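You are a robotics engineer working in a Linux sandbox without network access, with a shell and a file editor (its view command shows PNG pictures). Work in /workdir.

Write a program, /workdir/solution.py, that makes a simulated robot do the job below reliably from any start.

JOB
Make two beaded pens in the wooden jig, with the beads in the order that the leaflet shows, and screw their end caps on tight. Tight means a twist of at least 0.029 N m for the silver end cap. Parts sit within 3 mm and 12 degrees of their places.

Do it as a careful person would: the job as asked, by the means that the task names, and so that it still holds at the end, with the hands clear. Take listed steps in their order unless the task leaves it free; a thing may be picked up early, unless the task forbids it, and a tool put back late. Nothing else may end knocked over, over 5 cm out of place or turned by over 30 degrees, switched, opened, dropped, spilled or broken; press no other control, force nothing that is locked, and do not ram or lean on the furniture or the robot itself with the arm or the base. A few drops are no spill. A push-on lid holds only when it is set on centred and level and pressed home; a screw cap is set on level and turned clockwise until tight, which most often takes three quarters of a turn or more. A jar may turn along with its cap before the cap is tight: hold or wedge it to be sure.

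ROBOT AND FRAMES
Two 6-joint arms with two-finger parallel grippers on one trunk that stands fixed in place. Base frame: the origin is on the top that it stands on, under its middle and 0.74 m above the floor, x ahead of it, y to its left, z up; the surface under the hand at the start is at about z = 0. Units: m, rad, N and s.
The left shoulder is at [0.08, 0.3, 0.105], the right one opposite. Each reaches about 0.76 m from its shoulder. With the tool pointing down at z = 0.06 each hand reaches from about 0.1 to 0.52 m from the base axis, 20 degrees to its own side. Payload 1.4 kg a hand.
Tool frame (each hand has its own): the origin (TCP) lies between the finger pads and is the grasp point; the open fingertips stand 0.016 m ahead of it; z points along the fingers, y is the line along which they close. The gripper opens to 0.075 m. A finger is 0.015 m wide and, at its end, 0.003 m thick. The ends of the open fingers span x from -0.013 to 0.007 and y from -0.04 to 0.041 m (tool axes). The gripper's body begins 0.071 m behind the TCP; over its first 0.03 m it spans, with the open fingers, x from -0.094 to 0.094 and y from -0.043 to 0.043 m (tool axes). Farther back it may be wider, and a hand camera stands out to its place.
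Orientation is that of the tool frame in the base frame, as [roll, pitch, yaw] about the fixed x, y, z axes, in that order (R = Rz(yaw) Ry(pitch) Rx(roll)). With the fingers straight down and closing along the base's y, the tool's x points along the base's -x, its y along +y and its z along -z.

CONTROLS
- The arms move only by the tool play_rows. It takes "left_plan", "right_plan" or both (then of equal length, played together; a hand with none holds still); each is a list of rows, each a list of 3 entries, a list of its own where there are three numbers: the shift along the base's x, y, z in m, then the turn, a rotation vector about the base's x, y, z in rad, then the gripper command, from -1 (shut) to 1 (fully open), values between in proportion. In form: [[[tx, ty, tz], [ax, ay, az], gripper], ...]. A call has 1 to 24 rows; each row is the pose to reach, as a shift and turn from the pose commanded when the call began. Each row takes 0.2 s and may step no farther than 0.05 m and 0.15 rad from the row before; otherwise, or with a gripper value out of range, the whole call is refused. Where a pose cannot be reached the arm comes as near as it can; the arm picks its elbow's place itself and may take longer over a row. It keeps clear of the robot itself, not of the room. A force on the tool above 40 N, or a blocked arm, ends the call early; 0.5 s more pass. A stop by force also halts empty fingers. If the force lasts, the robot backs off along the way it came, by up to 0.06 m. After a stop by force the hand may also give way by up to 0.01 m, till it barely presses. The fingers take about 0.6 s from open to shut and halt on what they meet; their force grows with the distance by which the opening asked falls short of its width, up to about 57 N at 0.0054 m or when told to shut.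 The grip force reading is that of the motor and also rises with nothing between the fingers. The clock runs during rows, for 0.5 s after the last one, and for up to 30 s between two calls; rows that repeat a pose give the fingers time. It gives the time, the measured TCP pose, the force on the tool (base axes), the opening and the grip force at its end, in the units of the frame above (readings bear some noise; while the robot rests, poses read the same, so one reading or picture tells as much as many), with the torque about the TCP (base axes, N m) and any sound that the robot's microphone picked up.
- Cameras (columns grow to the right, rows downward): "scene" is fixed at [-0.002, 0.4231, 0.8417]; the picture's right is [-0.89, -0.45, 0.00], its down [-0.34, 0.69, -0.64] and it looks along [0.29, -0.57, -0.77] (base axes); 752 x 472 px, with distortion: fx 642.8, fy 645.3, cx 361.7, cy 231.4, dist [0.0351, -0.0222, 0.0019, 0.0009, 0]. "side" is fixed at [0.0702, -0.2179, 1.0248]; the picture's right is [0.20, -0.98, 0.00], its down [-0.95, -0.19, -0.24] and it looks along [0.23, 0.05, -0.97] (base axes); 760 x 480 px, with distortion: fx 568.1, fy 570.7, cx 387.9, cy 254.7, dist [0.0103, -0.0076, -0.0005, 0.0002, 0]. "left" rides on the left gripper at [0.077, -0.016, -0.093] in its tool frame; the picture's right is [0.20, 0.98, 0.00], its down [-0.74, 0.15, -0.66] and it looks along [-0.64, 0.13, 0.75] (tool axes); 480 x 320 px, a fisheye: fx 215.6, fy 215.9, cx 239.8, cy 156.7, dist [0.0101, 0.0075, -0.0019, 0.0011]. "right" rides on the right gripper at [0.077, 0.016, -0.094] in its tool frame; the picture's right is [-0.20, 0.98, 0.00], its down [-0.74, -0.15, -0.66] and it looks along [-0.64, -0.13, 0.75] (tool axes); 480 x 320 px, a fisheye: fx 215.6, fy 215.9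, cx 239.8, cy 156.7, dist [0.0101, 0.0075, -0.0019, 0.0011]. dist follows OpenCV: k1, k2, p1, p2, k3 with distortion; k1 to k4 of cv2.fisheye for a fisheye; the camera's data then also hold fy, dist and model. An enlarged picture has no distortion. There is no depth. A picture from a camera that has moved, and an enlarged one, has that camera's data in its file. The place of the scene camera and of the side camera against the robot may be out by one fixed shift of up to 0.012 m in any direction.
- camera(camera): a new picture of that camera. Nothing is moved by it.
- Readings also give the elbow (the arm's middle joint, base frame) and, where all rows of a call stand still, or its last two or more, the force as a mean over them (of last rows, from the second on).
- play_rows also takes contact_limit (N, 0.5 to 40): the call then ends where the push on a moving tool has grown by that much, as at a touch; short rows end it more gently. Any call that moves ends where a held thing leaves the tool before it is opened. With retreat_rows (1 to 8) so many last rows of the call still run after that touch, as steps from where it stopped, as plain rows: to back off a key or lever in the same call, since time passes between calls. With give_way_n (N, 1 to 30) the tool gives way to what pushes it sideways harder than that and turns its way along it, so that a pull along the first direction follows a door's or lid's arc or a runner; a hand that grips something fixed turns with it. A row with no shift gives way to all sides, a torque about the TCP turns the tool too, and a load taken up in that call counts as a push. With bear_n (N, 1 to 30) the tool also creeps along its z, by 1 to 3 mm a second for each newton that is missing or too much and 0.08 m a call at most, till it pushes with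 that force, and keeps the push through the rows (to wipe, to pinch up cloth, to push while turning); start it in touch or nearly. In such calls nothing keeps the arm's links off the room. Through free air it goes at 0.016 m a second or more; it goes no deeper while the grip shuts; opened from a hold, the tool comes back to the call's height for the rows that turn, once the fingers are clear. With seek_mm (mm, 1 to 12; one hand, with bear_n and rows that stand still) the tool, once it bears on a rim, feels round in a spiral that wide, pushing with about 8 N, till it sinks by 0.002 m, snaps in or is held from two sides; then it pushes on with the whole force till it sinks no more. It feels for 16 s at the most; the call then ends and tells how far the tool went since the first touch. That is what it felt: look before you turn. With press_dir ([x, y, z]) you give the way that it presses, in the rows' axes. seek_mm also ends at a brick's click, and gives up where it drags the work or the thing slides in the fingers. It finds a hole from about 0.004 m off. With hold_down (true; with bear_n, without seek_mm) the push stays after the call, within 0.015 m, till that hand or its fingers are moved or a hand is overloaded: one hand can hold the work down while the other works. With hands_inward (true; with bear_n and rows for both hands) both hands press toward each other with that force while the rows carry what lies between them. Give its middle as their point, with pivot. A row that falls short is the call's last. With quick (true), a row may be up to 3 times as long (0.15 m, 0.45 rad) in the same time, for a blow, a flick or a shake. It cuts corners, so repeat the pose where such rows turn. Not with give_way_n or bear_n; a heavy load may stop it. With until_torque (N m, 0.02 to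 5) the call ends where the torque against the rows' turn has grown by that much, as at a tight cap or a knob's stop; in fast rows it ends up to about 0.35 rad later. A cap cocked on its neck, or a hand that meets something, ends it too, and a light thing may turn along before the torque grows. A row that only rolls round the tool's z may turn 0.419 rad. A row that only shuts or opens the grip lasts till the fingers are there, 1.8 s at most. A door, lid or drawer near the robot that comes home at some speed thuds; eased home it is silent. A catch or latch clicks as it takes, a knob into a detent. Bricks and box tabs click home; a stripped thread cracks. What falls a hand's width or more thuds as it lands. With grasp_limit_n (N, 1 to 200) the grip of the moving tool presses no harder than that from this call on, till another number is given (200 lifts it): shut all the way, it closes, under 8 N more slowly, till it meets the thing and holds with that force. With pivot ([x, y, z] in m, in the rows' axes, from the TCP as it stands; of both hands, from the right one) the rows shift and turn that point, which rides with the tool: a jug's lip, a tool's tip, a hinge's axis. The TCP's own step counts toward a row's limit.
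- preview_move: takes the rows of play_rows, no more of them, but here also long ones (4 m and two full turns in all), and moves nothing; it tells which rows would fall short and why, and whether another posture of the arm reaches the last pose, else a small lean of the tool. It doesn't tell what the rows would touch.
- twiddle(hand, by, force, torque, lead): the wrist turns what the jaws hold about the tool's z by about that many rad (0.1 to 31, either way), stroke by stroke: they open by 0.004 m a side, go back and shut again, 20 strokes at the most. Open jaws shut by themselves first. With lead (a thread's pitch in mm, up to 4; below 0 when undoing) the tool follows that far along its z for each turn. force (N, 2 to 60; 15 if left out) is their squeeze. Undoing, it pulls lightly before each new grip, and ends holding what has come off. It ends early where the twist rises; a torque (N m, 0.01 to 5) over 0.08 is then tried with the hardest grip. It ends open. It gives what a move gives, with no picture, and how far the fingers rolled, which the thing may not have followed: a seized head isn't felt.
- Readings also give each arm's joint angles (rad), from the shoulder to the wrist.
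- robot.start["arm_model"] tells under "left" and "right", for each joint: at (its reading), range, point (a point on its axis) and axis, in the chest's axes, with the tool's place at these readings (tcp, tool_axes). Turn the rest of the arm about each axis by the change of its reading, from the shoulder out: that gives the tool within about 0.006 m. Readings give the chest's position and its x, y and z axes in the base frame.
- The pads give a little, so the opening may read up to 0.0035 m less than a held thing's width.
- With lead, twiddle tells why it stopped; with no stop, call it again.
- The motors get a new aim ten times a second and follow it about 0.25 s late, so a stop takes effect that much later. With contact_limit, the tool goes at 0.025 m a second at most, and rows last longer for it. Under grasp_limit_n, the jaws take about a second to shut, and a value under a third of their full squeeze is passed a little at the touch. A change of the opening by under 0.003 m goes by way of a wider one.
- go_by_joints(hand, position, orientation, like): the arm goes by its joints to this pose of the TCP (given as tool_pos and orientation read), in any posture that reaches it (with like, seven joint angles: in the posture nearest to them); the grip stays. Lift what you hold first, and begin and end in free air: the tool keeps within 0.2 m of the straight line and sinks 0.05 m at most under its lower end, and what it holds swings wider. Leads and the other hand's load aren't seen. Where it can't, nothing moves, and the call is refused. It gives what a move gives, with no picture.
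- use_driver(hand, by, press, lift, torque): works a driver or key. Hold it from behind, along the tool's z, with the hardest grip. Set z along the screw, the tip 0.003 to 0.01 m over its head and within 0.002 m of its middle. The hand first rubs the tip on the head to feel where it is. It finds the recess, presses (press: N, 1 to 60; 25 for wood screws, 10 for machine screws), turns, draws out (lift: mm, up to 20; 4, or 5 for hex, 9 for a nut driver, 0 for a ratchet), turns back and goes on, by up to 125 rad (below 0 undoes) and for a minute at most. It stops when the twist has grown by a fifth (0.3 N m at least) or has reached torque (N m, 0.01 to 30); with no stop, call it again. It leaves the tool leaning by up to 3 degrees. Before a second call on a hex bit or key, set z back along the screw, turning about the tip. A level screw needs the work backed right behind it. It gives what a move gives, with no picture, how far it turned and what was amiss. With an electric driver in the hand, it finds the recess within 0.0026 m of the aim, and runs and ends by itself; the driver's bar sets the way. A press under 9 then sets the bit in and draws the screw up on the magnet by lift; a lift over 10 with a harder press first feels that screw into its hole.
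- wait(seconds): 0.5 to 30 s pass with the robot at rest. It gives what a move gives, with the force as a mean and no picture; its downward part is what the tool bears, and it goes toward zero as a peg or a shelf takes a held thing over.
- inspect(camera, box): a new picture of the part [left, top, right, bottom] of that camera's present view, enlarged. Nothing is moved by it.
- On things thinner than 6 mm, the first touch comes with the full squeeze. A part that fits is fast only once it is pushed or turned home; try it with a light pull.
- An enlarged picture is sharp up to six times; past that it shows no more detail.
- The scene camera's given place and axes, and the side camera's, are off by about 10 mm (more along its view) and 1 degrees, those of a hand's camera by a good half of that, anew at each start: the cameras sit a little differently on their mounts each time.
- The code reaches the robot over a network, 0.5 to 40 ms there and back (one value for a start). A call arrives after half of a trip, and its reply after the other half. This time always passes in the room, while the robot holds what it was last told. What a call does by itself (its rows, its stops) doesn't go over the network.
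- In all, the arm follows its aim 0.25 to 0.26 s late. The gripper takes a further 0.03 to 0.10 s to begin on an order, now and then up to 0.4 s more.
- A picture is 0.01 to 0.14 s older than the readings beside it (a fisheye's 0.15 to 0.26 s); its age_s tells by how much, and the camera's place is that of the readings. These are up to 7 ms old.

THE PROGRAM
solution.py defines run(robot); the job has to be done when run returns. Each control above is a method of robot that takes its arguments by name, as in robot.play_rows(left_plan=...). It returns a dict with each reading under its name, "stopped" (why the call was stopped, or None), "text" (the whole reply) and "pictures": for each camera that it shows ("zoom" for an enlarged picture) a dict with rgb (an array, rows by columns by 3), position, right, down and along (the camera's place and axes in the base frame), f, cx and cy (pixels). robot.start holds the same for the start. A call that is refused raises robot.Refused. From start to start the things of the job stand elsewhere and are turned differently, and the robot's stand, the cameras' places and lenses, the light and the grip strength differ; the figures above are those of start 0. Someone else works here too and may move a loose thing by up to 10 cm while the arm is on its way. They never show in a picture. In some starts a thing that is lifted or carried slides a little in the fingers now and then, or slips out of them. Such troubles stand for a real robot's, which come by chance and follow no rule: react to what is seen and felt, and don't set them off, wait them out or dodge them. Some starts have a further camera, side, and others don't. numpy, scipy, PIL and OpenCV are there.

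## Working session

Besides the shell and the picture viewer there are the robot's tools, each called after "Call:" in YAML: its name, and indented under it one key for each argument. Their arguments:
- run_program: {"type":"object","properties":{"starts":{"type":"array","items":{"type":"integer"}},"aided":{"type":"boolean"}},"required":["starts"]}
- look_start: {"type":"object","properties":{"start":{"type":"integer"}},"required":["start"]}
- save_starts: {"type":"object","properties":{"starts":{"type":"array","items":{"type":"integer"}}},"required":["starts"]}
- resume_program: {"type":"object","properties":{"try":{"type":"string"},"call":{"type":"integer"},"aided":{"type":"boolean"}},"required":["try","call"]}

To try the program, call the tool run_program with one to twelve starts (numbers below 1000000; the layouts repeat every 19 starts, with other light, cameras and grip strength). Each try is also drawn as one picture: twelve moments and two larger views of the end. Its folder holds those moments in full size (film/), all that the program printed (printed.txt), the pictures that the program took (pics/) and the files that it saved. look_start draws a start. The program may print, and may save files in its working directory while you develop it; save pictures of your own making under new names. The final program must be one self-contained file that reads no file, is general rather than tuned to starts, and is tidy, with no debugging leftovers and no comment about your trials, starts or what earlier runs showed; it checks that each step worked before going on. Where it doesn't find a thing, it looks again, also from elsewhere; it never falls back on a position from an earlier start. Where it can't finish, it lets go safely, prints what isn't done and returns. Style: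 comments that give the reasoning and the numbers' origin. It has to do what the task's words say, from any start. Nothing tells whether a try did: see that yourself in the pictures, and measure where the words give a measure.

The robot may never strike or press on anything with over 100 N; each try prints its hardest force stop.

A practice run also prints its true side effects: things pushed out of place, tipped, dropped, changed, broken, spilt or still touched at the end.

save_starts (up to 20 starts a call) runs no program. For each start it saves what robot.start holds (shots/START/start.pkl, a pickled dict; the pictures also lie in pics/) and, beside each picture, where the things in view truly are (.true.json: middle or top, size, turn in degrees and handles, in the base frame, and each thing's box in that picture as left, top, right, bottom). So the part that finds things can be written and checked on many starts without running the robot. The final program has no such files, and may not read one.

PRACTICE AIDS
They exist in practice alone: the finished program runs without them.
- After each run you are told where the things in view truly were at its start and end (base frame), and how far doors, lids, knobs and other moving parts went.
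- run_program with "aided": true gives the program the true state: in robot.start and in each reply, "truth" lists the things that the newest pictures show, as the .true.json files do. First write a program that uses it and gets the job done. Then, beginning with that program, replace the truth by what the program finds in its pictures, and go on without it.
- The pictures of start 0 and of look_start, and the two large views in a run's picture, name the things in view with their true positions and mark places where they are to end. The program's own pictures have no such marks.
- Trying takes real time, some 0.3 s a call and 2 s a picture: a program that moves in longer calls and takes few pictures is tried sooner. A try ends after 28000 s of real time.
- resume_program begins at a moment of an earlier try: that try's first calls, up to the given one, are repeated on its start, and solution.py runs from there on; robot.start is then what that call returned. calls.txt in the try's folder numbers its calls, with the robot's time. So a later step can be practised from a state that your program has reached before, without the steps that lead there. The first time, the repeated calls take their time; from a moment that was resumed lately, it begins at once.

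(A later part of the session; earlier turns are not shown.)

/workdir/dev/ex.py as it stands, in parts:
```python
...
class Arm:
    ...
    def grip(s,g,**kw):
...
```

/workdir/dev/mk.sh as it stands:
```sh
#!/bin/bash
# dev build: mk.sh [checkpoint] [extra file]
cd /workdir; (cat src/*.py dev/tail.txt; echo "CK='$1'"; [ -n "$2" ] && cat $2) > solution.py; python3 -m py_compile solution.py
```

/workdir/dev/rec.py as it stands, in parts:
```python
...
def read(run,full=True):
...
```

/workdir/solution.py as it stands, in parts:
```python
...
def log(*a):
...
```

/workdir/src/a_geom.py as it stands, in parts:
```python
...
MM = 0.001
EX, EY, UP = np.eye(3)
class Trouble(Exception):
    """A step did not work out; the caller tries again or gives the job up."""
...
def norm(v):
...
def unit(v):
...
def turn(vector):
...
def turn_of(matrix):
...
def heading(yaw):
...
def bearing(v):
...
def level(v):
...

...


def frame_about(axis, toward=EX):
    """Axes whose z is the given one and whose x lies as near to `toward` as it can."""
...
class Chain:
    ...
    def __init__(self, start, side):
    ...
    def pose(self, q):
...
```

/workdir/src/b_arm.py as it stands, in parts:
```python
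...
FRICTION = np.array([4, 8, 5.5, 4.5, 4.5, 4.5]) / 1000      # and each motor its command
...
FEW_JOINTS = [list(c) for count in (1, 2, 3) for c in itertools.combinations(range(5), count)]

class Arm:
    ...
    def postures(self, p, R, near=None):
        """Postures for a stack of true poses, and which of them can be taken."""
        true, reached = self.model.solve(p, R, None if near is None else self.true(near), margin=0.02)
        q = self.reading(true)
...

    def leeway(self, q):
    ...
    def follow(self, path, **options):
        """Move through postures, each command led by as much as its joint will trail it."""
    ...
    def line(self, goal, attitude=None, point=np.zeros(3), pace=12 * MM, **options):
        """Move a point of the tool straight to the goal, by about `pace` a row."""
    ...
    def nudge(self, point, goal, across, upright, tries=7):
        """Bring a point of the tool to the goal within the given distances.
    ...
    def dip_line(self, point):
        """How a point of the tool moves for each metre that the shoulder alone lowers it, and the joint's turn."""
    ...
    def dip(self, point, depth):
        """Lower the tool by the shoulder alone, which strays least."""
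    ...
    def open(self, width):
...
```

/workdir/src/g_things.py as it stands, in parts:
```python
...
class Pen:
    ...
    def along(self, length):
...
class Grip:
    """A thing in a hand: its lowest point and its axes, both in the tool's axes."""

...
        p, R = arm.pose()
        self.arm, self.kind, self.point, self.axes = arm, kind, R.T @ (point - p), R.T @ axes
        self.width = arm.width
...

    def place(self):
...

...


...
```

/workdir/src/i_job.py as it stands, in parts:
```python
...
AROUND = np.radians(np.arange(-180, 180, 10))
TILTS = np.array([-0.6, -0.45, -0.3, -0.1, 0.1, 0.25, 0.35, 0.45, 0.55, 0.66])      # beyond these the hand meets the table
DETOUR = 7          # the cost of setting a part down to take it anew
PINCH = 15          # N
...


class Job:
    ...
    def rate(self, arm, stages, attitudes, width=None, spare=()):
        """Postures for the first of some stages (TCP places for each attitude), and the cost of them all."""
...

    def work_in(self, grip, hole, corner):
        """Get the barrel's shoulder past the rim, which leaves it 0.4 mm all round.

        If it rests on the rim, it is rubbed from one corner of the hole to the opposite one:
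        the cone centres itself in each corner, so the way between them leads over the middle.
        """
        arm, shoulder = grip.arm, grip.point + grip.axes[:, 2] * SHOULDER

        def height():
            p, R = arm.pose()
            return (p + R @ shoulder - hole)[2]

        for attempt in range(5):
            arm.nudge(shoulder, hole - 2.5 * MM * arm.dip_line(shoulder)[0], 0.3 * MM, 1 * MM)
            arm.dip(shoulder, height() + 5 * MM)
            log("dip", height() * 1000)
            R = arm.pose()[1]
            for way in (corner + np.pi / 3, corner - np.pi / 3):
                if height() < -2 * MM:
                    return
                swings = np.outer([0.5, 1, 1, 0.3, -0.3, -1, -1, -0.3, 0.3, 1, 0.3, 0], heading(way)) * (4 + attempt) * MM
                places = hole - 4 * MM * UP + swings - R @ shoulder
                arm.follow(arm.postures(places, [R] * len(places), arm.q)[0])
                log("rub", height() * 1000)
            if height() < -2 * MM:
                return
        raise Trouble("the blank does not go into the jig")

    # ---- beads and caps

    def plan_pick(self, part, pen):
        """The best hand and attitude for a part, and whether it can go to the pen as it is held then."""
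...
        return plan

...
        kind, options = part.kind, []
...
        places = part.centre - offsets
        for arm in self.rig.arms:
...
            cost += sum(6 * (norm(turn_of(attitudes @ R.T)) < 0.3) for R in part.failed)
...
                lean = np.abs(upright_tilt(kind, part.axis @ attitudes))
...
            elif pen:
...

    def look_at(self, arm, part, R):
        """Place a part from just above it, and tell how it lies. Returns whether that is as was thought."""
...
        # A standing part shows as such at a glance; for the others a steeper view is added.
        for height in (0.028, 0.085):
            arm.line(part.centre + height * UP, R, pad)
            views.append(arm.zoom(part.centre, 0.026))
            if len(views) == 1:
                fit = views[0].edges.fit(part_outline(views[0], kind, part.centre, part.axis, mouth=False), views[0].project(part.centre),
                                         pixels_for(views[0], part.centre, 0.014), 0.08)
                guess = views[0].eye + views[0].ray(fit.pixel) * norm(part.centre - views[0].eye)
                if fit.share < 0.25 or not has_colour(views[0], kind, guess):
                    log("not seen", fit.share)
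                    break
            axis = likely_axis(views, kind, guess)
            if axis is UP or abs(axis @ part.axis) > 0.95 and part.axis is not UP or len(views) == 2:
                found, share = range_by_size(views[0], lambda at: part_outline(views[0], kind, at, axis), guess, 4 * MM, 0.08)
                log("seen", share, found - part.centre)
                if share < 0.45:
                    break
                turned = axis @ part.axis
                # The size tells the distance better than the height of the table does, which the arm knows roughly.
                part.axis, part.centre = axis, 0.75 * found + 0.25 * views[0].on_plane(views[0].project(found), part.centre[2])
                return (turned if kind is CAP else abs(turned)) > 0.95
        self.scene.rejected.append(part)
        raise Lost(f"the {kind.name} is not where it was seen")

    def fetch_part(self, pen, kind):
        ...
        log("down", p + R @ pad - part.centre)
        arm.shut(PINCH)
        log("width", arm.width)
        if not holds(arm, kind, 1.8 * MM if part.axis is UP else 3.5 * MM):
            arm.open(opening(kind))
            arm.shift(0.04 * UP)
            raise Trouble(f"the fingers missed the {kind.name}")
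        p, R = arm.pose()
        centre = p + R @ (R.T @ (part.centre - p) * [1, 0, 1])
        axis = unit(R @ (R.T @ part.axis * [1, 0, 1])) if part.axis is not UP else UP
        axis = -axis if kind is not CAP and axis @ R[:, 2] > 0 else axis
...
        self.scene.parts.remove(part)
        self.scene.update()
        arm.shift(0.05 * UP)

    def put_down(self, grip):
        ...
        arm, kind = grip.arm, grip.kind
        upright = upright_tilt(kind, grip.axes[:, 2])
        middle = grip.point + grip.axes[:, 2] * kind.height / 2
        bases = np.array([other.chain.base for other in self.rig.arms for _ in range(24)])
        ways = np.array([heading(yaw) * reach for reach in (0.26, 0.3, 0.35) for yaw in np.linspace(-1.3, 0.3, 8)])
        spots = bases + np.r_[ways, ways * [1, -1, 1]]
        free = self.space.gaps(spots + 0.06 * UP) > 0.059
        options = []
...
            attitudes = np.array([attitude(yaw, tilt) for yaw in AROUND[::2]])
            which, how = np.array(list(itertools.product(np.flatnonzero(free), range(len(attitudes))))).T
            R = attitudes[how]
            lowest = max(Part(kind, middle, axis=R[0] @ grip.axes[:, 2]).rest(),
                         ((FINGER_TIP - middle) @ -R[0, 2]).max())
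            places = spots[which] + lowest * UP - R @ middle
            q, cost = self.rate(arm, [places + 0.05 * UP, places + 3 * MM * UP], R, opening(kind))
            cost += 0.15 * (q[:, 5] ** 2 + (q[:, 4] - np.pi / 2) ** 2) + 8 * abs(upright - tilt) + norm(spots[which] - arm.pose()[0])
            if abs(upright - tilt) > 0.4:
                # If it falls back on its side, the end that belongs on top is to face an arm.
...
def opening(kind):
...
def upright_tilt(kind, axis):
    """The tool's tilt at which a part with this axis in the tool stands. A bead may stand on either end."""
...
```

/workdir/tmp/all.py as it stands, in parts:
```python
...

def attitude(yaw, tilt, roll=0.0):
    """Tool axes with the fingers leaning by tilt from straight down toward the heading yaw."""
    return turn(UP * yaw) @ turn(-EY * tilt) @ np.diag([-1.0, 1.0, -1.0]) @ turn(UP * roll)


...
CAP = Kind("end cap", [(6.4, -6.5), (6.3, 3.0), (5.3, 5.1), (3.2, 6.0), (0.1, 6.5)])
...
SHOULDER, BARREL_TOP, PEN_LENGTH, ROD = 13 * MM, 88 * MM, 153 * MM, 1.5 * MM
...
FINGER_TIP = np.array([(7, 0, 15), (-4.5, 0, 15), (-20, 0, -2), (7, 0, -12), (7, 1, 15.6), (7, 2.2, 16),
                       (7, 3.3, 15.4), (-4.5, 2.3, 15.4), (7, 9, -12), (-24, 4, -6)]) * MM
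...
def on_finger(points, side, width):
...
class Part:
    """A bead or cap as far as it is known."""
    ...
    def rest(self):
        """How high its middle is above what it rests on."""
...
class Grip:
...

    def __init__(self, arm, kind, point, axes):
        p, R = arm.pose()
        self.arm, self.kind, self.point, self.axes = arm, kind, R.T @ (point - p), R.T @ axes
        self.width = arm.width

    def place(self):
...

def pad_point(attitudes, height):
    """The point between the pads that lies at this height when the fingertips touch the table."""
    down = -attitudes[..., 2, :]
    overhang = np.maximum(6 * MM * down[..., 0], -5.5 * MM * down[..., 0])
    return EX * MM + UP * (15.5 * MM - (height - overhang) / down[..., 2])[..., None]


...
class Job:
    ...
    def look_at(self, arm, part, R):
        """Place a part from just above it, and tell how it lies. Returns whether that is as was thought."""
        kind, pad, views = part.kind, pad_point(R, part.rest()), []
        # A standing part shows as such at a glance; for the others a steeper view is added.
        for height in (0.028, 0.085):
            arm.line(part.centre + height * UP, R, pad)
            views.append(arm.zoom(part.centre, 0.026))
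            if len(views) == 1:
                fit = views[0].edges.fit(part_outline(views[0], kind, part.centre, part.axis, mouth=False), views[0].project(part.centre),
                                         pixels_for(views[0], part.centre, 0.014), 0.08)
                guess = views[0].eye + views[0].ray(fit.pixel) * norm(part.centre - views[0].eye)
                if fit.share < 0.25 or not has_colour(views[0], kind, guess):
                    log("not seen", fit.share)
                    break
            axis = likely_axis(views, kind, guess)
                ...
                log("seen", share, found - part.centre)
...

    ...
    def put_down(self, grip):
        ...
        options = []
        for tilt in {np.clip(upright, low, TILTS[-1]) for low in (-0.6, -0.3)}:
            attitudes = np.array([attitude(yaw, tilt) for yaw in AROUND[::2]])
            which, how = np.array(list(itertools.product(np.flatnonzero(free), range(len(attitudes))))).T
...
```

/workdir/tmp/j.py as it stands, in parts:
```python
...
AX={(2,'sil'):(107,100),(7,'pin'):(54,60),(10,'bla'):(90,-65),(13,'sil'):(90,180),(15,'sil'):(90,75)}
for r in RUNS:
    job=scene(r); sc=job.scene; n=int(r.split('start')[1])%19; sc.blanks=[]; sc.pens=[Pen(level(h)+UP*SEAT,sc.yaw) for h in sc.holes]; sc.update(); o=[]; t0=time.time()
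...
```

```bash
cd /workdir; python3 - <<'E'
import re
def sub(f,a,b,n=1):
    s=open(f).read(); assert s.count(a)>=1,(f,a); open(f,'w').write(s.replace(a,b) if n==0 else s.replace(a,b,n))
sub('src/a_geom.py','''def attitude(yaw, tilt, roll=0.0):
    """Tool axes with the fingers leaning by tilt from straight down toward the heading yaw."""
    return turn(UP * yaw) @ turn(-EY * tilt) @ np.diag([-1.0, 1.0, -1.0]) @ turn(UP * roll)''',
'''def attitude(yaw, tilt, bank=0.0):
    """Tool axes with the fingers leaning by tilt from straight down toward the heading yaw, and sideways by bank."""
    return turn(UP * yaw) @ turn(-EY * tilt) @ np.diag([-1.0, 1.0, -1.0]) @ turn(EX * bank)''')
sub('src/b_arm.py','''        return q, reached & (self.leeway(q) > 0.02)''','''        return q, reached & (self.leeway(q) > 0.02) & (q[:, 2] > STRAIGHT_ELBOW + 0.1)''')
sub('src/b_arm.py','''FEW_JOINTS =''','''STRAIGHT_ELBOW = 0.38                   # its reading where the arm is stretched out and cannot be steered
FEW_JOINTS =''')
sub('src/g_things.py','''def pad_point(attitudes, height):
    """The point between the pads that lies at this height when the fingertips touch the table."""
    down = -attitudes[..., 2, :]
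    overhang = np.maximum(6 * MM * down[..., 0], -5.5 * MM * down[..., 0])
    return EX * MM + UP * (15.5 * MM - (height - overhang) / down[..., 2])[..., None]
''','''def pad_point(attitudes, height, radius=0.0):
    """The point between the pads that lies at this height when the fingertips, shut on a radius, touch the table."""
    x, y, z = np.moveaxis(-attitudes[..., 2, :], -1, 0)
    overhang = np.maximum(6 * MM * x, -5.5 * MM * x) + np.abs(y) * (radius + 2.5 * MM)
    depth = (height - overhang) / z
    # Less than 3 mm of the tips would hardly hold, so there the point moves toward their lower corner.
    aside = np.clip(np.maximum(3 * MM - depth, 0) * z * x / (x * x + 0.01), -4 * MM, 4 * MM)
    return np.stack([MM + aside, 0 * x, 15.5 * MM - depth - aside * x / z], -1)
''')
s=open('src/i_job.py').read()
a=s.index('    def plan_pick('); b=s.index('    def look_at(')
s=s[:a]+'''    def plan_pick(self, part, pen):
        """The best hand and attitude for a part, and whether it can go to the pen as it is held then."""
        yaws = AROUND if abs(part.axis[2]) > 0.99 else bearing(part.axis) + np.add.outer([0, np.pi], [-0.15, 0, 0.15]).ravel()
        plan = self.best_pick(part, pen, TILTS, yaws, [0.0])
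        if plan.cost > 30:
            # A hand reaches some centimetres farther if its camera nearly touches the table and it leans sideways.
            stretched = self.best_pick(part, None, (0.6, 0.66, 0.72, 0.78), yaws, np.arange(-4, 5) * 0.17)
            plan = min(plan, stretched, key=lambda option: option.cost)
        return plan

    def best_pick(self, part, pen, tilts, yaws, banks):
        kind, options = part.kind, []
        poses = np.array([(yaw, tilt, bank) for tilt in tilts for yaw in yaws for bank in banks])
        attitudes = np.array([attitude(*pose) for pose in poses])
        offsets = np.einsum("nij,nj->ni", attitudes, pad_point(attitudes, part.rest(), kind.radius))
        places = part.centre - offsets
        for arm in self.rig.arms:
            q, cost = self.rate(arm, [places + 0.055 * UP, places + 3 * MM * UP], attitudes, opening(kind), [part])
            cost += 0.15 * (q[:, 5] ** 2 + (q[:, 4] - np.pi / 2) ** 2) + 6 * np.abs(attitudes[:, 2, 1])
            cost += 4 * np.maximum(STRAIGHT_ELBOW + 0.35 - q[:, 2], 0)
            cost += sum(6 * (norm(turn_of(attitudes @ R.T)) < 0.3) for R in part.failed)
            onward = np.full(len(poses), DETOUR, float)
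            if part.axis is not UP:
                lean = np.abs(upright_tilt(kind, part.axis @ attitudes))
                cost += 8 * np.maximum(lean - TILTS[-1], 0) + 20 * (part.axis @ attitudes)[:, 1] ** 2
            elif pen:
                # A tilt serves at the pen if three headings do; under 0.15 the gripper's body would hide the rod.
                above = self.rate(arm, [pen.along(PEN_LENGTH + 0.02) - offsets], attitudes, 2 * kind.radius)[1]
                above = np.repeat(np.sort(above.reshape(len(tilts), -1))[:, 2], len(yaws)) + 2 * np.abs(poses[:, 1] - 0.5)
                onward = np.where(poses[:, 1] > 0.15, np.minimum(above, DETOUR), DETOUR)
            best = (cost + onward).argmin()
            options.append(Pick(cost[best] + onward[best], arm, q[best], attitudes[best], onward[best] < DETOUR))
        return min(options, key=lambda option: option.cost)

'''+s[b:]
s=s.replace('pad_point(R, part.rest())','pad_point(R, part.rest(), kind.radius)')
s=s.replace('PINCH = 15          # N\n','PINCH = 15          # N\nPick = namedtuple("Pick", "cost arm posture attitude direct")\n')
s=s.replace('''        centre = p + R @ (R.T @ (part.centre - p) * [1, 0, 1])
        axis = unit(R @ (R.T @ part.axis * [1, 0, 1])) if part.axis is not UP else UP
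        axis = -axis if kind is not CAP and axis @ R[:, 2] > 0 else axis
        arm.grip = Grip(arm, kind, centre - axis * kind.height / 2, frame_about(axis))
        arm.grip.fit = direct
''','''        centre = p + R @ (R.T @ (part.centre - p) * [1, 0, 1])
        axis = unit(R @ (R.T @ part.axis * [1, 0, 1])) if part.axis is not UP else UP
        axis = -axis if kind is not CAP and axis @ R[:, 2] > 0 else axis
        arm.grip = Grip(arm, kind, centre - axis * kind.height / 2, frame_about(axis), direct)
''')
a=s.index('        for tilt in {np.clip(upright'); b=s.index('            which, how =')
s=s[:a]+'''        bank = np.arctan(grip.axes[1, 2] * np.sign(np.cos(upright)) / -np.hypot(*grip.axes[[0, 2], 2]))
        for tilt in {np.clip(upright, low, 0.78) for low in (-0.6, -0.3)}:
            attitudes = np.array([attitude(yaw, tilt) for yaw in AROUND[::2]])
'''+s[b:]
open('src/i_job.py','w').write(s)
sub('src/g_things.py','''    def __init__(self, arm, kind, point, axes):
        p, R = arm.pose()
        self.arm, self.kind, self.point, self.axes = arm, kind, R.T @ (point - p), R.T @ axes
        self.width = arm.width
''','''    def __init__(self, arm, kind, point, axes, fit=True):
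        p, R = arm.pose()
        self.arm, self.kind, self.point, self.axes = arm, kind, R.T @ (point - p), R.T @ axes
        self.width = arm.width
        self.fit = fit      # whether it can go to its place as it is held
''')
E
sed -n '/def put_down/,/def thread/p' src/i_job.py
```

```text
    def put_down(self, grip):
        """Set a part down in a free place where a hand gets at it well, and as nearly upright as the table allows."""
        arm, kind = grip.arm, grip.kind
        upright = upright_tilt(kind, grip.axes[:, 2])
        middle = grip.point + grip.axes[:, 2] * kind.height / 2
        bases = np.array([other.chain.base for other in self.rig.arms for _ in range(24)])
        ways = np.array([heading(yaw) * reach for reach in (0.26, 0.3, 0.35) for yaw in np.linspace(-1.3, 0.3, 8)])
        spots = bases + np.r_[ways, ways * [1, -1, 1]]
        free = self.space.gaps(spots + 0.06 * UP) > 0.059
        options = []
        bank = np.arctan(grip.axes[1, 2] * np.sign(np.cos(upright)) / -np.hypot(*grip.axes[[0, 2], 2]))
        for tilt in {np.clip(upright, low, 0.78) for low in (-0.6, -0.3)}:
            attitudes = np.array([attitude(yaw, tilt) for yaw in AROUND[::2]])
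            which, how = np.array(list(itertools.product(np.flatnonzero(free), range(len(attitudes))))).T
            R = attitudes[how]
            lowest = max(Part(kind, middle, axis=R[0] @ grip.axes[:, 2]).rest(),
                         ((FINGER_TIP - middle) @ -R[0, 2]).max())
            places = spots[which] + lowest * UP - R @ middle
            q, cost = self.rate(arm, [places + 0.05 * UP, places + 3 * MM * UP], R, opening(kind))
            cost += 0.15 * (q[:, 5] ** 2 + (q[:, 4] - np.pi / 2) ** 2) + 8 * abs(upright - tilt) + norm(spots[which] - arm.pose()[0])
            if abs(upright - tilt) > 0.4:
                # If it falls back on its side, the end that belongs on top is to face an arm.
                cost += 2 * (unit(level(R @ grip.axes[:, 2])) * unit(spots - bases)[which]).sum(1)
            best = cost.argmin()
            options.append((cost[best], q[best], R[best], spots[which[best]], lowest, abs(upright - tilt)))
        cost, q, R, spot, lowest, lean = min(options, key=lambda option: option[0])
        log("put", spot, cost, upright, lean)
        if cost > 45:
            raise Trouble(f"there is no place to put the {kind.name} down")
        self.space.travel(arm, q)
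        arm.line(spot + (lowest - 1 * MM) * UP, R, middle, pace=8 * MM)
        p, R = arm.pose()
        part = Part(kind, level(p + R @ middle), axis=UP if lean < 0.7 else unit(level(R @ grip.axes[:, 2])))
        part.centre[2] = part.rest()
        self.let_go(grip, opening(kind))
        arm.shift(0.05 * UP)
        self.scene.parts.insert(0, part)
        self.scene.update()

    def thread(self, grip, pen):
```

```bash
cd /workdir; python3 - <<'E'
s=open('src/i_job.py').read()
s=s.replace('''        upright = upright_tilt(kind, grip.axes[:, 2])
        middle = grip.point + grip.axes[:, 2] * kind.height / 2
''','''        axis = grip.axes[:, 2]
        bank = np.arctan(axis[1] / (axis[2] - 1e-9))
        upright, middle = upright_tilt(kind, turn(EX * bank) @ axis), grip.point + axis * kind.height / 2
        tips = np.concatenate([on_finger(FINGER_TIP, side, grip.width) for side in (-1, 1)])
''')
s=s.replace('''        bank = np.arctan(grip.axes[1, 2] * np.sign(np.cos(upright)) / -np.hypot(*grip.axes[[0, 2], 2]))
        for tilt in {np.clip(upright, low, 0.78) for low in (-0.6, -0.3)}:
            attitudes = np.array([attitude(yaw, tilt) for yaw in AROUND[::2]])''','''        for tilt in {np.clip(upright, low, TILTS[-1]) for low in (-0.6, -0.3)}:
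            attitudes = np.array([attitude(yaw, tilt, bank) for yaw in AROUND[::2]])''')
s=s.replace('''            lowest = max(Part(kind, middle, axis=R[0] @ grip.axes[:, 2]).rest(),
                         ((FINGER_TIP - middle) @ -R[0, 2]).max())''','''            lowest = max(Part(kind, middle, axis=R[0] @ axis).rest(), ((middle - tips) @ R[0, 2]).max())''')
s=s.replace("unit(level(R @ grip.axes[:, 2]))","unit(level(R @ axis))")
open('src/i_job.py','w').write(s)
E
sed -i 's/if c>2.2 or not d: o.append(\(.*\)np.arcsin(-R\[2,0\]),/if c>2.2 or not d: o.append(\1np.arcsin(-R[2,0])+0*R[2,1],/' tmp/j.py; sed -i 's/^for r in RUNS:/for r in [RUNS[3],RUNS[6]]:/' tmp/j.py; python3 tmp/j.py; dev/mk.sh
```

```text
7 10 0.6s pur679,81 l c11.2 t0.78 relay; pin225,-44 l c9.0 t0.66 relay [('r', 23, np.float64(0.45)), ('l', 23, np.float64(0.45))]
14 10 0.6s pur678,-12 l c11.5 t0.78 relay [('r', 23, np.float64(0.35)), ('r', 23, np.float64(0.35))]
```

Call:
run_program:
  starts: [109,102,97,108]

```text
start 109: the program ran to its end; ended at 157 s after 146 calls; force stops 0; side effects: none; picture: runs/036_start109/film.png
truly, at the start (base frame, m): pen blank middle [0.494, 0.061, 0.082], turned -91.0 degrees; purple round bead middle [0.68, -0.014, 0.008], turned -6.0 degrees; black daisy bead middle [0.203, 0.09, 0.009], turned 160.0 degrees; yellow drum bead middle [0.354, 0.058, 0.017], turned 152.0 degrees; pink round bead middle [0.272, 0.071, 0.007], turned 15.0 degrees; pen blank middle [0.489, -0.01, 0.082], turned -91.0 degrees; purple round bead middle [0.257, -0.397, 0.008], turned 179.0 degrees; black daisy bead middle [0.209, -0.328, 0.009], turned 114.0 degrees; yellow drum bead middle [0.298, -0.135, 0.007], turned 2.0 degrees; pink round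 bead middle [0.251, -0.073, 0.007], turned -136.0 degrees; silver end cap middle [0.406, 0.149, 0.007], turned 59.0 degrees; silver end cap middle [0.234, -0.243, 0.007], turned 45.0 degrees; bearing cover middle [0.415, 0.31, 0.005], turned -93.0 degrees; bearing cover middle [0.415, 0.25, 0.005], turned -87.0 degrees; bead board middle [0.355, -0.34, 0.008], turned -90.0 degrees; crank handle middle [0.287, 0.271, 0.009], turned -90.0 degrees
truly, at the end (base frame, m): pen blank middle [0.375, -0.18, 0.082], turned -150.0 degrees; purple round bead middle [0.68, -0.014, 0.008], turned -6.0 degrees; black daisy bead middle [0.203, 0.09, 0.009], turned 160.0 degrees; yellow drum bead middle [0.354, 0.058, 0.017], turned 152.0 degrees; pink round bead middle [0.272, 0.071, 0.007], turned 15.0 degrees; pen blank middle [0.375, -0.1, 0.082], turned -89.0 degrees; purple round bead middle [0.257, -0.397, 0.008], turned 179.0 degrees; black daisy bead middle [0.209, -0.328, 0.009], turned 114.0 degrees; yellow drum bead middle [0.298, -0.135, 0.007], turned 2.0 degrees; pink round bead middle [0.251, -0.073, 0.007], turned -136.0 degrees; silver end cap middle [0.406, 0.149, 0.007], turned 59.0 degrees; silver end cap middle [0.234, -0.243, 0.007], turned 45.0 degrees; pen blank rack middle [0.491, 0.027, 0.02], turned -92.0 degrees; bead board middle [0.355, -0.34, 0.008], turned -90.0 degrees; bead board middle [0.37, 0.048, 0.008], turned -83.0 degrees; leaflet middle [0.596, -0.272, 0.133], turned -94.0 degrees

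start 102: the program ran to its end; ended at 229 s after 207 calls; force stops 0; side effects: none; picture: runs/036_start102/film.png
truly, at the start (base frame, m): pen blank middle [0.513, 0.19, 0.082], turned -97.0 degrees; purple round bead middle [0.684, 0.076, 0.008], turned 151.0 degrees; black daisy bead middle [0.456, -0.062, 0.009], turned -132.0 degrees; yellow drum bead middle [0.306, 0.272, 0.007], turned -145.0 degrees; pink round bead middle [0.44, 0.173, 0.007], turned -115.0 degrees; pen blank middle [0.501, 0.119, 0.082], turned -97.0 degrees; purple round bead middle [0.264, -0.245, 0.008], turned -8.0 degrees; black daisy bead middle [0.412, -0.245, 0.009], turned 28.0 degrees; yellow drum bead middle [0.277, -0.122, 0.017], turned 33.0 degrees; pink round bead middle [0.227, -0.044, 0.008], turned 93.0 degrees; silver end cap middle [0.197, 0.043, 0.007], turned 153.0 degrees; silver end cap middle [0.419, -0.201, 0.007], turned 141.0 degrees; bearing cover middle [0.415, 0.35, 0.005], turned -87.0 degrees; bearing cover middle [0.415, 0.41, 0.005], turned -93.0 degrees; crank handle middle [0.287, 0.371, 0.009], turned -90.0 degrees; bead board middle [0.355, 0.16, 0.008], turned -90.0 degrees
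truly, at the end (base frame, m): pen blank middle [0.375, -0.08, 0.082], turned -91.0 degrees; purple round bead middle [0.684, 0.076, 0.008], turned 151.0 degrees; black daisy bead middle [0.456, -0.062, 0.009], turned -132.0 degrees; yellow drum bead middle [0.306, 0.272, 0.007], turned -145.0 degrees; pink round bead middle [0.44, 0.173, 0.007], turned -115.0 degrees; pen blank middle [0.375, 0.0, 0.082], turned -150.0 degrees; purple round bead middle [0.264, -0.245, 0.008], turned -8.0 degrees; black daisy bead middle [0.412, -0.245, 0.009], turned 28.0 degrees; yellow drum bead middle [0.277, -0.122, 0.017], turned 33.0 degrees; pink round bead middle [0.227, -0.044, 0.008], turned 93.0 degrees; silver end cap middle [0.197, 0.043, 0.007], turned 153.0 degrees; silver end cap middle [0.419, -0.201, 0.007], turned 141.0 degrees; bead board middle [0.255, -0.129, 0.008], turned -91.0 degrees; bead board middle [0.355, 0.16, 0.008], turned -90.0 degrees; pen blank rack middle [0.505, 0.154, 0.02], turned -98.0 degrees; bearing cover middle [0.415, 0.35, 0.005], turned -87.0 degrees

start 97: the program ran to its end; ended at 160 s after 147 calls; force stops 0; side effects: none; picture: runs/036_start97/film.png
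truly, at the start (base frame, m): pen blank middle [0.483, 0.256, 0.082], turned -70.0 degrees; purple round bead middle [0.616, 0.264, 0.008], turned -115.0 degrees; black daisy bead middle [0.491, 0.081, 0.009], turned 81.0 degrees; yellow drum bead middle [0.326, 0.191, 0.017], turned -151.0 degrees; pink round bead middle [0.443, 0.109, 0.007], turned -141.0 degrees; pen blank middle [0.506, 0.188, 0.082], turned -70.0 degrees; purple round bead middle [0.183, -0.159, 0.008], turned -56.0 degrees; black daisy bead middle [0.303, 0.084, 0.009], turned 143.0 degrees; yellow drum bead middle [0.386, -0.292, 0.007], turned 84.0 degrees; pink round bead middle [0.211, -0.235, 0.007], turned -69.0 degrees; silver end cap middle [0.479, -0.071, 0.007], turned 84.0 degrees; silver end cap middle [0.448, -0.108, 0.007], turned -5.0 degrees; bearing cover middle [0.415, 0.4, 0.005], turned -87.0 degrees; pen blank rack middle [0.494, 0.222, 0.02], turned -70.0 degrees; bead board middle [0.315, 0.21, 0.008], turned -73.0 degrees; bead board middle [0.412, -0.183, 0.008], turned -96.0 degrees
truly, at the end (base frame, m): pen blank middle [0.375, 0.05, 0.082], turned -150.0 degrees; purple round bead middle [0.616, 0.264, 0.008], turned -115.0 degrees; black daisy bead middle [0.491, 0.081, 0.009], turned 81.0 degrees; yellow drum bead middle [0.326, 0.191, 0.017], turned -151.0 degrees; pink round bead middle [0.443, 0.109, 0.007], turned -141.0 degrees; pen blank middle [0.374, -0.03, 0.082], turned -151.0 degrees; purple round bead middle [0.183, -0.159, 0.008], turned -56.0 degrees; black daisy bead middle [0.303, 0.084, 0.009], turned 143.0 degrees; yellow drum bead middle [0.386, -0.292, 0.007], turned 84.0 degrees; pink round bead middle [0.211, -0.235, 0.007], turned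 -69.0 degrees; silver end cap middle [0.479, -0.071, 0.007], turned 84.0 degrees; silver end cap middle [0.448, -0.108, 0.007], turned -5.0 degrees; pen blank rack middle [0.493, 0.222, 0.02], turned -69.0 degrees; catch tray middle [0.53, 0.425, 0.009], turned -90.0 degrees; bead board middle [0.412, -0.183, 0.008], turned -96.0 degrees; bead board middle [0.315, 0.21, 0.008], turned -73.0 degrees

start 108: the program ran to its end; ended at 145 s after 139 calls; force stops 0; side effects: none; picture: runs/036_start108/film.png
truly, at the start (base frame, m): pen blank middle [0.471, 0.302, 0.082], turned -113.0 degrees; purple round bead middle [0.167, 0.367, 0.008], turned 45.0 degrees; black daisy bead middle [0.307, 0.326, 0.019], turned -162.0 degrees; yellow drum bead middle [0.235, 0.18, 0.007], turned 14.0 degrees; pink round bead middle [0.289, 0.2, 0.007], turned -110.0 degrees; pen blank middle [0.441, 0.237, 0.082], turned -113.0 degrees; purple round bead middle [0.357, -0.203, 0.008], turned -74.0 degrees; black daisy bead middle [0.398, -0.14, 0.009], turned -13.0 degrees; yellow drum bead middle [0.1, 0.026, 0.007], turned -82.0 degrees; pink round bead middle [0.367, -0.031, 0.007], turned -88.0 degrees; silver end cap middle [0.359, 0.371, 0.006], turned -87.0 degrees; silver end cap middle [0.396, 0.056, 0.007], turned -153.0 degrees; pen blank rack middle [0.456, 0.27, 0.02], turned -113.0 degrees; bead board middle [0.273, 0.306, 0.008], turned -90.0 degrees; bearing cover middle [0.315, 0.45, 0.005], turned -87.0 degrees; catch tray middle [0.43, 0.475, 0.009], turned -90.0 degrees
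truly, at the end (base frame, m): pen blank middle [0.275, 0.1, 0.082], turned -149.0 degrees; purple round bead middle [0.167, 0.367, 0.008], turned 45.0 degrees; black daisy bead middle [0.307, 0.326, 0.019], turned -162.0 degrees; yellow drum bead middle [0.235, 0.18, 0.007], turned 14.0 degrees; pink round bead middle [0.289, 0.2, 0.007], turned -110.0 degrees; pen blank middle [0.275, 0.02, 0.082], turned -150.0 degrees; purple round bead middle [0.357, -0.203, 0.008], turned -74.0 degrees; black daisy bead middle [0.398, -0.14, 0.009], turned -13.0 degrees; yellow drum bead middle [0.1, 0.026, 0.007], turned -82.0 degrees; pink round bead middle [0.367, -0.031, 0.007], turned -88.0 degrees; silver end cap middle [0.359, 0.371, 0.006], turned -87.0 degrees; silver end cap middle [0.396, 0.056, 0.007], turned -153.0 degrees; bead board middle [0.255, -0.14, 0.008], turned -90.0 degrees; bead board middle [0.273, 0.306, 0.008], turned -90.0 degrees; leaflet middle [0.543, -0.033, 0.133], turned -88.0 degrees; pen blank rack middle [0.455, 0.27, 0.02], turned -113.0 degrees
```

```bash
cd /workdir; for s in 109 102 97 108; do echo == $s; cut -c1-170 runs/036_start$s/log.txt | tail -n +1 | head -70 | grep -v "^  *File\|^    " ; done | head -150
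```

```text
== 109
0/0s f0 STEP first_survey
53/42s f6 chart pur677,-12 pur254,-398 dai208,-334 dai202,90 yel296,-135 yel357,54 pin270,69 pin249,-72 end234,-246 end408,148 [490.0 -12.0 5.0] [494.0 60.0 5.0]
53/42s f6 STEP fetch_blank
56/58s f7 blank 0.824 [-1.7 3.3 0.5]
60/63s f7 width 0.01
61/65s f7 STEP seat_blank
67/74s f9 pen 0.958 0.884 [-2.6 -0.5 25.2] [5.1 -36.5 999.3] [375.2 -182.9 42.6]
74/79s f11 pen 0.946 0.507 [-1.2 2.2 9.2] [3.9 -9.7 999.9] [375.2 -182.8 43.5]
81/83s f13 pen 0.947 0.516 [0.7 0.7 8.6] [-0.3 -3.6 1000.0] [375.0 -183.0 43.4]
89/90s f13 dip -0.527
90/93s f13 rub -0.0276
91/95s f13 rub -1.07
99/102s f13 dip -1.02
100/104s f13 rub -7.7
101/106s f13 pushed [-0.5 0.7 0.4] [0.4 0.5 1.2]
106/110s f15 seated 0.932 [-0.2 -0.5 1.5]
106/110s f15 STEP fetch_blank
109/115s f16 blank 0.863 [-0.4 2.8 1.1]
114/121s f16 width 0.0098
115/123s f16 STEP seat_blank
121/130s f18 pen 0.956 0.752 [-1.4 1.2 27.1] [-0.4 -13.4 999.9] [375.0 -101.0 42.8]
127/134s f20 pen 0.959 0.754 [0.2 -0.3 15.3] [-6.4 -0.4 1000.0] [374.6 -101.3 43.3]
131/136s f22 pen 0.954 0.508 [-0.2 -0.9 10.4] [-1.8 4.6 1000.0] [374.7 -101.4 42.7]
139/143s f22 dip -2.4
140/145s f22 pushed [-0.2 0.2 0.2] [-0.6 0.1 1.0]
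145/149s f24 seated 0.913 [0.9 -0.4 1.3]
145/149s f24 STEP fetch_part purple bead
145/149s f24 pick [677.0 -11.6 7.4] [0.0 0.0 1000.0] left 11.3 -0.0257 0.78 False
146/156s f24 Traceback (most recent call last):
UnboundLocalError: cannot access local variable 'kind' where it is not associated with a value

146/156s f24 END
== 102
0/0s f0 STEP first_survey
53/41s f6 chart pur264,-243 pur682,82 dai416,-244 dai460,-60 yel305,274 yel280,-121 pin438,175 pin227,-45 end424,-200 end198,44 [502.0 122.0 5.0] [514.0 192.0 5.0]
53/41s f6 STEP fetch_blank
56/57s f7 blank 0.844 [3.2 -1.0 -2.3]
59/61s f7 width 0.0099
60/63s f7 STEP seat_blank
66/75s f9 pen 0.837 0.957 [-6.2 2.3 30.4] [-4.8 0.9 1000.0] [374.9 -78.4 43.0]
73/79s f11 pen 0.826 0.838 [-0.5 0.5 14.2] [14.5 -5.4 999.9] [375.1 -78.1 43.0]
80/84s f13 pen 0.872 0.575 [-0.5 1.4 5.9] [6.6 -2.4 1000.0] [375.1 -78.2 43.0]
88/90s f13 dip -6.23
89/92s f13 pushed [-0.2 0.8 2.2] [0.2 -0.8 0.8]
94/95s f15 seated 0.846 [-0.0 -0.1 1.2]
94/95s f15 STEP fetch_blank
97/101s f16 blank 0.869 [1.8 -3.2 -1.3]
100/106s f16 width 0.0099
101/108s f16 STEP seat_blank
107/118s f18 pen 0.951 0.951 [-0.2 3.9 27.7] [-10.0 -17.9 999.8] [376.6 1.8 41.5]
113/122s f20 pen 0.941 0.833 [0.1 0.7 14.3] [-2.7 3.3 1000.0] [376.4 1.5 41.5]
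120/127s f22 pen 0.953 0.638 [1.3 -1.1 9.1] [1.5 0.8 1000.0] [376.3 1.3 41.5]
128/133s f22 dip 0.964
129/135s f22 rub 1.63
130/138s f22 rub 0.937
135/142s f22 dip 1.23
136/145s f22 rub 1.75
137/148s f22 rub 0.848
143/152s f22 dip 0.986
144/155s f22 rub 1.6
145/158s f22 rub 1.1
147/160s f22 dip 1.15
148/163s f22 rub 1.61
149/165s f22 rub 1.16
151/167s f22 dip 1.12
152/170s f22 rub 1.64
153/173s f22 rub 0.778
153/173s f22 TROUBLE the blank does not go into the jig
153/173s f22 STEP seat_blank
158/178s f24 pen 0.945 0.933 [0.1 1.0 26.1] [-0.2 -1.5 1000.0] [376.2 1.5 41.8]
163/181s f26 pen 0.951 0.837 [0.1 0.0 14.7] [4.2 -1.2 1000.0] [375.8 1.2 41.6]
170/185s f28 pen 0.942 0.651 [-0.8 -0.1 9.4] [1.5 0.8 1000.0] [376.4 1.6 41.6]
178/191s f28 dip -0.455
179/194s f28 rub 0.203
180/197s f28 rub 0.134
188/203s f28 dip -0.0191
189/206s f28 rub 0.433
190/208s f28 rub -0.474
196/213s f28 dip -0.0908
197/216s f28 rub 0.446
198/219s f28 rub -0.625
200/220s f28 dip -6.35
201/222s f28 pushed [-0.1 0.5 -0.1] [0.6 1.0 3.0]
206/225s f30 seated 0.915 [0.7 1.1 0.7]
206/225s f30 STEP fetch_part purple bead
206/225s f30 pick [263.8 -242.6 7.4] [0.0 0.0 1000.0] right 0.83 -0.349 0.55 True
207/228s f30 Traceback (most recent call last):
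UnboundLocalError: cannot access local variable 'kind' where it is not associated with a value

207/228s f30 END
== 97
0/0s f0 STEP first_survey
53/41s f6 chart pur616,264 pur185,-159 dai306,84 dai498,82 yel387,-293 yel331,189 pin443,110 pin213,-234 end486,-70 end454,-112 [508.0 188.0 5.0] [486.0 256.0 5.0]
53/41s f6 STEP fetch_blank
56/57s f7 blank 0.903 [0.6 3.2 1.2]
59/62s f7 width 0.0103
60/64s f7 STEP seat_blank
66/75s f9 pen 0.938 0.924 [-0.0 1.7 26.5] [-16.7 10.3 999.8] [377.8 -30.4 44.3]
73/79s f11 pen 0.954 0.841 [-0.4 0.5 14.4] [-1.2 -1.8 1000.0] [377.8 -30.2 44.6]
80/84s f13 pen 0.954 0.658 [0.9 0.7 9.6] [1.1 -2.7 1000.0] [377.9 -30.7 44.3]
88/90s f13 dip -0.14
89/93s f13 rub -3.04
90/95s f13 pushed [-0.0 0.4 3.4] [-0.6 0.7 2.3]
95/98s f15 seated 0.898 [-0.9 0.7 1.5]
95/98s f15 STEP fetch_blank
98/103s f16 blank 0.869 [-4.3 -1.2 1.6]
101/107s f16 width 0.0098
102/109s f16 STEP seat_blank
108/119s f18 pen 0.968 0.886 [2.7 -0.3 26.6] [-3.8 -2.8 1000.0] [377.3 47.8 43.5]
115/124s f20 pen 0.965 0.751 [0.7 -0.2 14.4] [-2.9 6.8 1000.0] [377.5 48.1 43.7]
120/127s f22 pen 0.971 0.63 [0.3 0.8 8.6] [-2.4 0.2 1000.0] [376.9 47.8 44.1]
125/131s f22 dip -0.185
126/134s f22 rub -0.0953
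127/137s f22 rub -0.35
130/139s f22 dip -0.34
131/142s f22 rub -0.232
132/145s f22 rub -0.372
140/151s f22 dip -2.66
141/153s f22 pushed [0.5 0.1 1.4] [0.6 0.1 1.0]
146/156s f24 seated 0.935 [1.0 0.7 0.5]
146/156s f24 STEP fetch_part purple bead
146/156s f24 pick [615.9 263.9 7.4] [0.0 0.0 1000.0] left 3.82 -0.524 0.55 True
147/159s f24 Traceback (most recent call last):
UnboundLocalError: cannot access local variable 'kind' where it is not associated with a value

147/159s f24 END
== 108
0/0s f0 STEP first_survey
53/41s f6 chart pur359,-202 pur170,368 dai314,328 dai404,-140 yel236,182 yel105,30 pin369,-28 pin291,202 end366,376 end402,58 [444.0 238.0 5.0] [474.0 304.0 5.0]
53/41s f6 STEP fetch_blank
56/57s f7 blank 0.885 [3.4 1.8 1.2]
60/61s f7 width 0.0097
61/63s f7 STEP seat_blank
67/71s f9 pen 0.943 0.922 [-0.3 4.2 27.4] [-24.1 11.2 999.6] [276.9 21.1 42.5]
74/76s f11 pen 0.941 0.886 [0.3 0.3 15.4] [-1.9 -1.4 1000.0] [276.6 21.1 42.3]
80/80s f13 pen 0.945 0.737 [-0.3 -0.0 9.2] [1.1 -4.4 1000.0] [276.7 21.4 42.2]
87/85s f13 dip 0.587
88/88s f13 rub 0.605
89/91s f13 rub 0.212
95/95s f13 dip -4.18
96/97s f13 pushed [-0.0 0.7 4.0] [-1.4 1.3 2.9]
101/101s f15 seated 0.87 [-0.1 0.1 -0.5]
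101/101s f15 STEP fetch_blank
104/106s f16 blank 0.836 [3.6 1.7 2.6]
107/109s f16 width 0.0104
108/111s f16 STEP seat_blank
114/118s f18 pen 0.939 0.94 [-4.1 3.8 25.8] [2.3 -5.1 1000.0] [277.0 101.7 42.2]
119/122s f20 pen 0.9 0.889 [0.1 0.3 14.9] [9.0 -3.4 1000.0] [277.0 101.6 41.9]
126/126s f22 pen 0.935 0.736 [-0.5 -0.5 9.0] [-4.3 2.9 1000.0] [277.0 102.4 41.9]
```

```bash
cd /workdir; python3 - <<'E'
s=open('src/i_job.py').read()
s=s.replace("kind, pad, views = part.kind, pad_point(R, part.rest(), kind.radius), []","kind, pad, views = part.kind, pad_point(R, part.rest(), part.kind.radius), []")
a=s.index('    def work_in('); b=s.index('    # ---- beads and caps')
s=s[:a]+'''    def work_in(self, grip, hole, corner):
        """Get the barrel's shoulder past the rim, which leaves it only 0.4 mm all round.

        Leaning toward a corner of the hole, the shoulder's low side drops in as the blank is drawn back.
        Slid forward again, that side is led by the hole's walls, and the high side clears the rim.
        """
        arm, shoulder = grip.arm, grip.point + grip.axes[:, 2] * SHOULDER

        def height():
            p, R = arm.pose()
            return (p + R @ shoulder - hole)[2]

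        def slide(*steps):
            places = hole - 5 * MM * UP + np.outer(steps, way) * MM - R @ shoulder
            arm.follow(arm.postures(places, [R] * len(places), arm.q)[0])

        for toward, twist in ((1, 0), (-1, 0), (2, 0.06), (-2, -0.06), (1, -0.06), (-1, 0.06)):
            way = heading(corner + toward * np.pi / 3)
            R = turn(0.1 * np.cross(UP, way)) @ turn(UP * (corner + twist)) @ grip.axes.T
            arm.line(hole + 3 * MM * UP, R, shoulder)
            arm.nudge(shoulder, hole - 0.4 * MM * way - 2.5 * MM * arm.dip_line(shoulder)[0], 0.5 * MM, 1.5 * MM, tries=4)
            arm.dip(shoulder, height() + 5 * MM)
            log("dip", height() * 1000)
            if height() > -2.5 * MM:
                slide(-2, -4, -4, -2, 0, 2, 4, 4, 4, 0)
                log("rub", height() * 1000)
            if height() < -2.5 * MM:
                arm.line(hole - 8 * MM * UP, turn(UP * corner) @ grip.axes.T, shoulder)
                return
        raise Trouble("the blank does not go into the jig")

'''+s[b:]
open('src/i_job.py','w').write(s)
E
cat > tmp/t3.py <<'E'
_wi=Job.work_in
def wi(s,grip,hole,corner):
    rng=np.random.default_rng(1); arm=grip.arm; sh=grip.point+grip.axes[:,2]*SHOULDER
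    for i in range(12):
        e=heading(rng.uniform(0,6.3))*rng.uniform(0.3,1.3)*MM; y=rng.uniform(-0.06,0.06)
        log('TRY',e,y)
        try: _wi(s,grip,hole+e,corner+y)
        except Trouble: log('FAIL')
        arm.line(hole+5*MM*UP,turn(UP*corner)@grip.axes.T,sh,pace=4*MM)
    raise SystemExit
Job.work_in=wi
E
ls runs/036_start102/ck*; dev/mk.sh 036_start102/ck0101.pkl tmp/t3.py
```

```text
runs/036_start102/ck0053.pkl
runs/036_start102/ck0060.pkl
runs/036_start102/ck0094.pkl
runs/036_start102/ck0101.pkl
runs/036_start102/ck0153.pkl
runs/036_start102/ck0206.pkl
```

Call:
resume_program:
  try: "036_start102"
  call: 101

```text
start 102: the program ran to its end; ended at 373 s after 232 calls; force stops 0; side effects: pen blank is still touched; picture: runs/037_start102/film.png
truly, at the start (base frame, m): pen blank middle [0.513, 0.19, 0.082], turned -97.0 degrees; purple round bead middle [0.684, 0.076, 0.008], turned 151.0 degrees; black daisy bead middle [0.456, -0.062, 0.009], turned -132.0 degrees; yellow drum bead middle [0.306, 0.272, 0.007], turned -145.0 degrees; pink round bead middle [0.44, 0.173, 0.007], turned -115.0 degrees; pen blank middle [0.501, 0.119, 0.082], turned -97.0 degrees; purple round bead middle [0.264, -0.245, 0.008], turned -8.0 degrees; black daisy bead middle [0.412, -0.245, 0.009], turned 28.0 degrees; yellow drum bead middle [0.277, -0.122, 0.017], turned 33.0 degrees; pink round bead middle [0.227, -0.044, 0.008], turned 93.0 degrees; silver end cap middle [0.197, 0.043, 0.007], turned 153.0 degrees; silver end cap middle [0.419, -0.201, 0.007], turned 141.0 degrees; bearing cover middle [0.415, 0.35, 0.005], turned -87.0 degrees; bearing cover middle [0.415, 0.41, 0.005], turned -93.0 degrees; crank handle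 middle [0.287, 0.371, 0.009], turned -90.0 degrees; bead board middle [0.355, 0.16, 0.008], turned -90.0 degrees
truly, at the end (base frame, m): pen blank middle [0.375, -0.08, 0.082], turned -91.0 degrees; purple round bead middle [0.684, 0.076, 0.008], turned 151.0 degrees; black daisy bead middle [0.456, -0.062, 0.009], turned -132.0 degrees; yellow drum bead middle [0.306, 0.272, 0.007], turned -145.0 degrees; pink round bead middle [0.44, 0.173, 0.007], turned -115.0 degrees; pen blank middle [0.374, -0.002, 0.107], turned -150.0 degrees; purple round bead middle [0.264, -0.245, 0.008], turned -8.0 degrees; black daisy bead middle [0.412, -0.245, 0.009], turned 28.0 degrees; yellow drum bead middle [0.277, -0.122, 0.017], turned 33.0 degrees; pink round bead middle [0.227, -0.044, 0.008], turned 93.0 degrees; silver end cap middle [0.197, 0.043, 0.007], turned 153.0 degrees; silver end cap middle [0.419, -0.201, 0.007], turned 141.0 degrees; bead board middle [0.255, -0.129, 0.008], turned -91.0 degrees; bead board middle [0.355, 0.16, 0.008], turned -90.0 degrees; pen blank rack middle [0.505, 0.154, 0.02], turned -98.0 degrees; leaflet middle [0.627, -0.177, 0.133], turned -93.0 degrees
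```

```bash
cd /workdir; cat runs/037_start102/log.txt
```

```text
101/0s f0 STEP seat_blank
107/118s f2 pen 0.952 0.947 [1.4 4.1 28.5] [-11.0 -13.0 999.9] [376.6 1.6 41.3]
114/124s f4 pen 0.929 0.818 [-1.2 1.2 14.1] [5.3 -3.0 1000.0] [376.6 1.5 41.5]
118/127s f6 pen 0.951 0.656 [0.3 -0.3 9.1] [1.7 2.4 1000.0] [375.7 0.6 41.8]
118/127s f6 TRY [-1.2 -0.1 0.0] -0.0427
124/132s f6 dip 1.23
125/134s f6 rub 1.59
127/136s f6 dip 1.46
128/139s f6 rub 1.37
134/143s f6 dip 0.268
135/146s f6 rub -2.15
137/148s f6 dip 1.37
138/150s f6 rub 1.11
140/152s f6 dip 1.04
141/155s f6 rub 1.53
147/159s f6 dip 1.35
148/162s f6 rub 1.11
148/162s f6 FAIL
149/163s f6 TRY [0.6 -0.2 0.0] -0.0092
155/167s f6 dip -2.12
156/170s f6 rub -4.7
158/172s f6 TRY [0.3 -0.6 0.0] 0.00595
164/176s f6 dip 1.21
165/179s f6 rub 1.67
167/181s f6 dip 1.46
168/183s f6 rub 1.17
174/188s f6 dip 0.745
175/190s f6 rub 1.14
177/192s f6 dip 0.722
178/195s f6 rub 0.629
180/197s f6 dip 1.24
181/199s f6 rub 1.91
187/204s f6 dip 1.39
188/206s f6 rub 1.05
188/206s f6 FAIL
189/207s f6 TRY [1.0 0.2 0.0] 0.00458
195/211s f6 dip 1.38
196/214s f6 rub 1.72
202/218s f6 dip 0.43
203/221s f6 rub 0.232
207/224s f6 dip 0.593
208/227s f6 rub 0.76
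211/229s f6 dip 0.437
212/232s f6 rub 0.265
216/235s f6 dip 1.11
217/238s f6 rub 2.03
221/241s f6 dip 0.743
222/243s f6 rub 0.156
222/243s f6 FAIL
223/245s f6 TRY [-0.5 1.0 0.0] -0.0236
229/249s f6 dip 0.492
230/251s f6 rub -2.65
232/253s f6 TRY [-0.4 0.1 0.0] -0.0116
234/255s f6 dip 1.26
235/257s f6 rub 1.68
238/260s f6 dip 1.36
239/262s f6 rub -4.62
241/264s f6 TRY [0.2 0.5 0.0] 0.03
243/266s f6 dip 0.367
244/269s f6 rub -3.21
246/271s f6 TRY [-0.2 0.8 0.0] 0.0577
248/272s f6 dip 0.914
249/275s f6 rub -2.26
254/278s f6 dip 0.659
255/281s f6 rub 0.307
259/284s f6 dip 0.914
260/287s f6 rub 1.23
262/289s f6 dip 1.23
263/291s f6 rub 0.646
265/293s f6 dip 0.26
266/295s f6 rub -4.31
268/298s f6 TRY [1.0 -0.2 0.0] 0.00495
274/302s f6 dip 1.29
275/305s f6 rub 1.83
278/307s f6 dip 0.359
279/310s f6 rub -0.046
282/312s f6 dip 0.44
283/315s f6 rub 1.25
285/316s f6 dip 0.834
286/319s f6 rub 0.259
292/324s f6 dip 1.2
293/326s f6 rub 1.99
297/329s f6 dip -1.49
298/332s f6 rub -2.62
300/334s f6 TRY [-0.1 0.5 0.0] 0.0564
302/336s f6 dip 0.983
303/338s f6 rub -1.92
306/341s f6 dip 0.555
307/343s f6 rub -0.0133
311/346s f6 dip 0.223
312/349s f6 rub 0.773
315/351s f6 dip 1.06
316/354s f6 rub -6.13
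318/356s f6 TRY [-0.4 -0.0 0.0] 0.0148
322/359s f6 dip 1.06
323/362s f6 rub 1.76
326/364s f6 dip -3.09
328/366s f6 TRY [0.2 -0.9 0.0] 0.0501
330/368s f6 dip -2.1
331/370s f6 rub -2.67
333/373s f6 END
```

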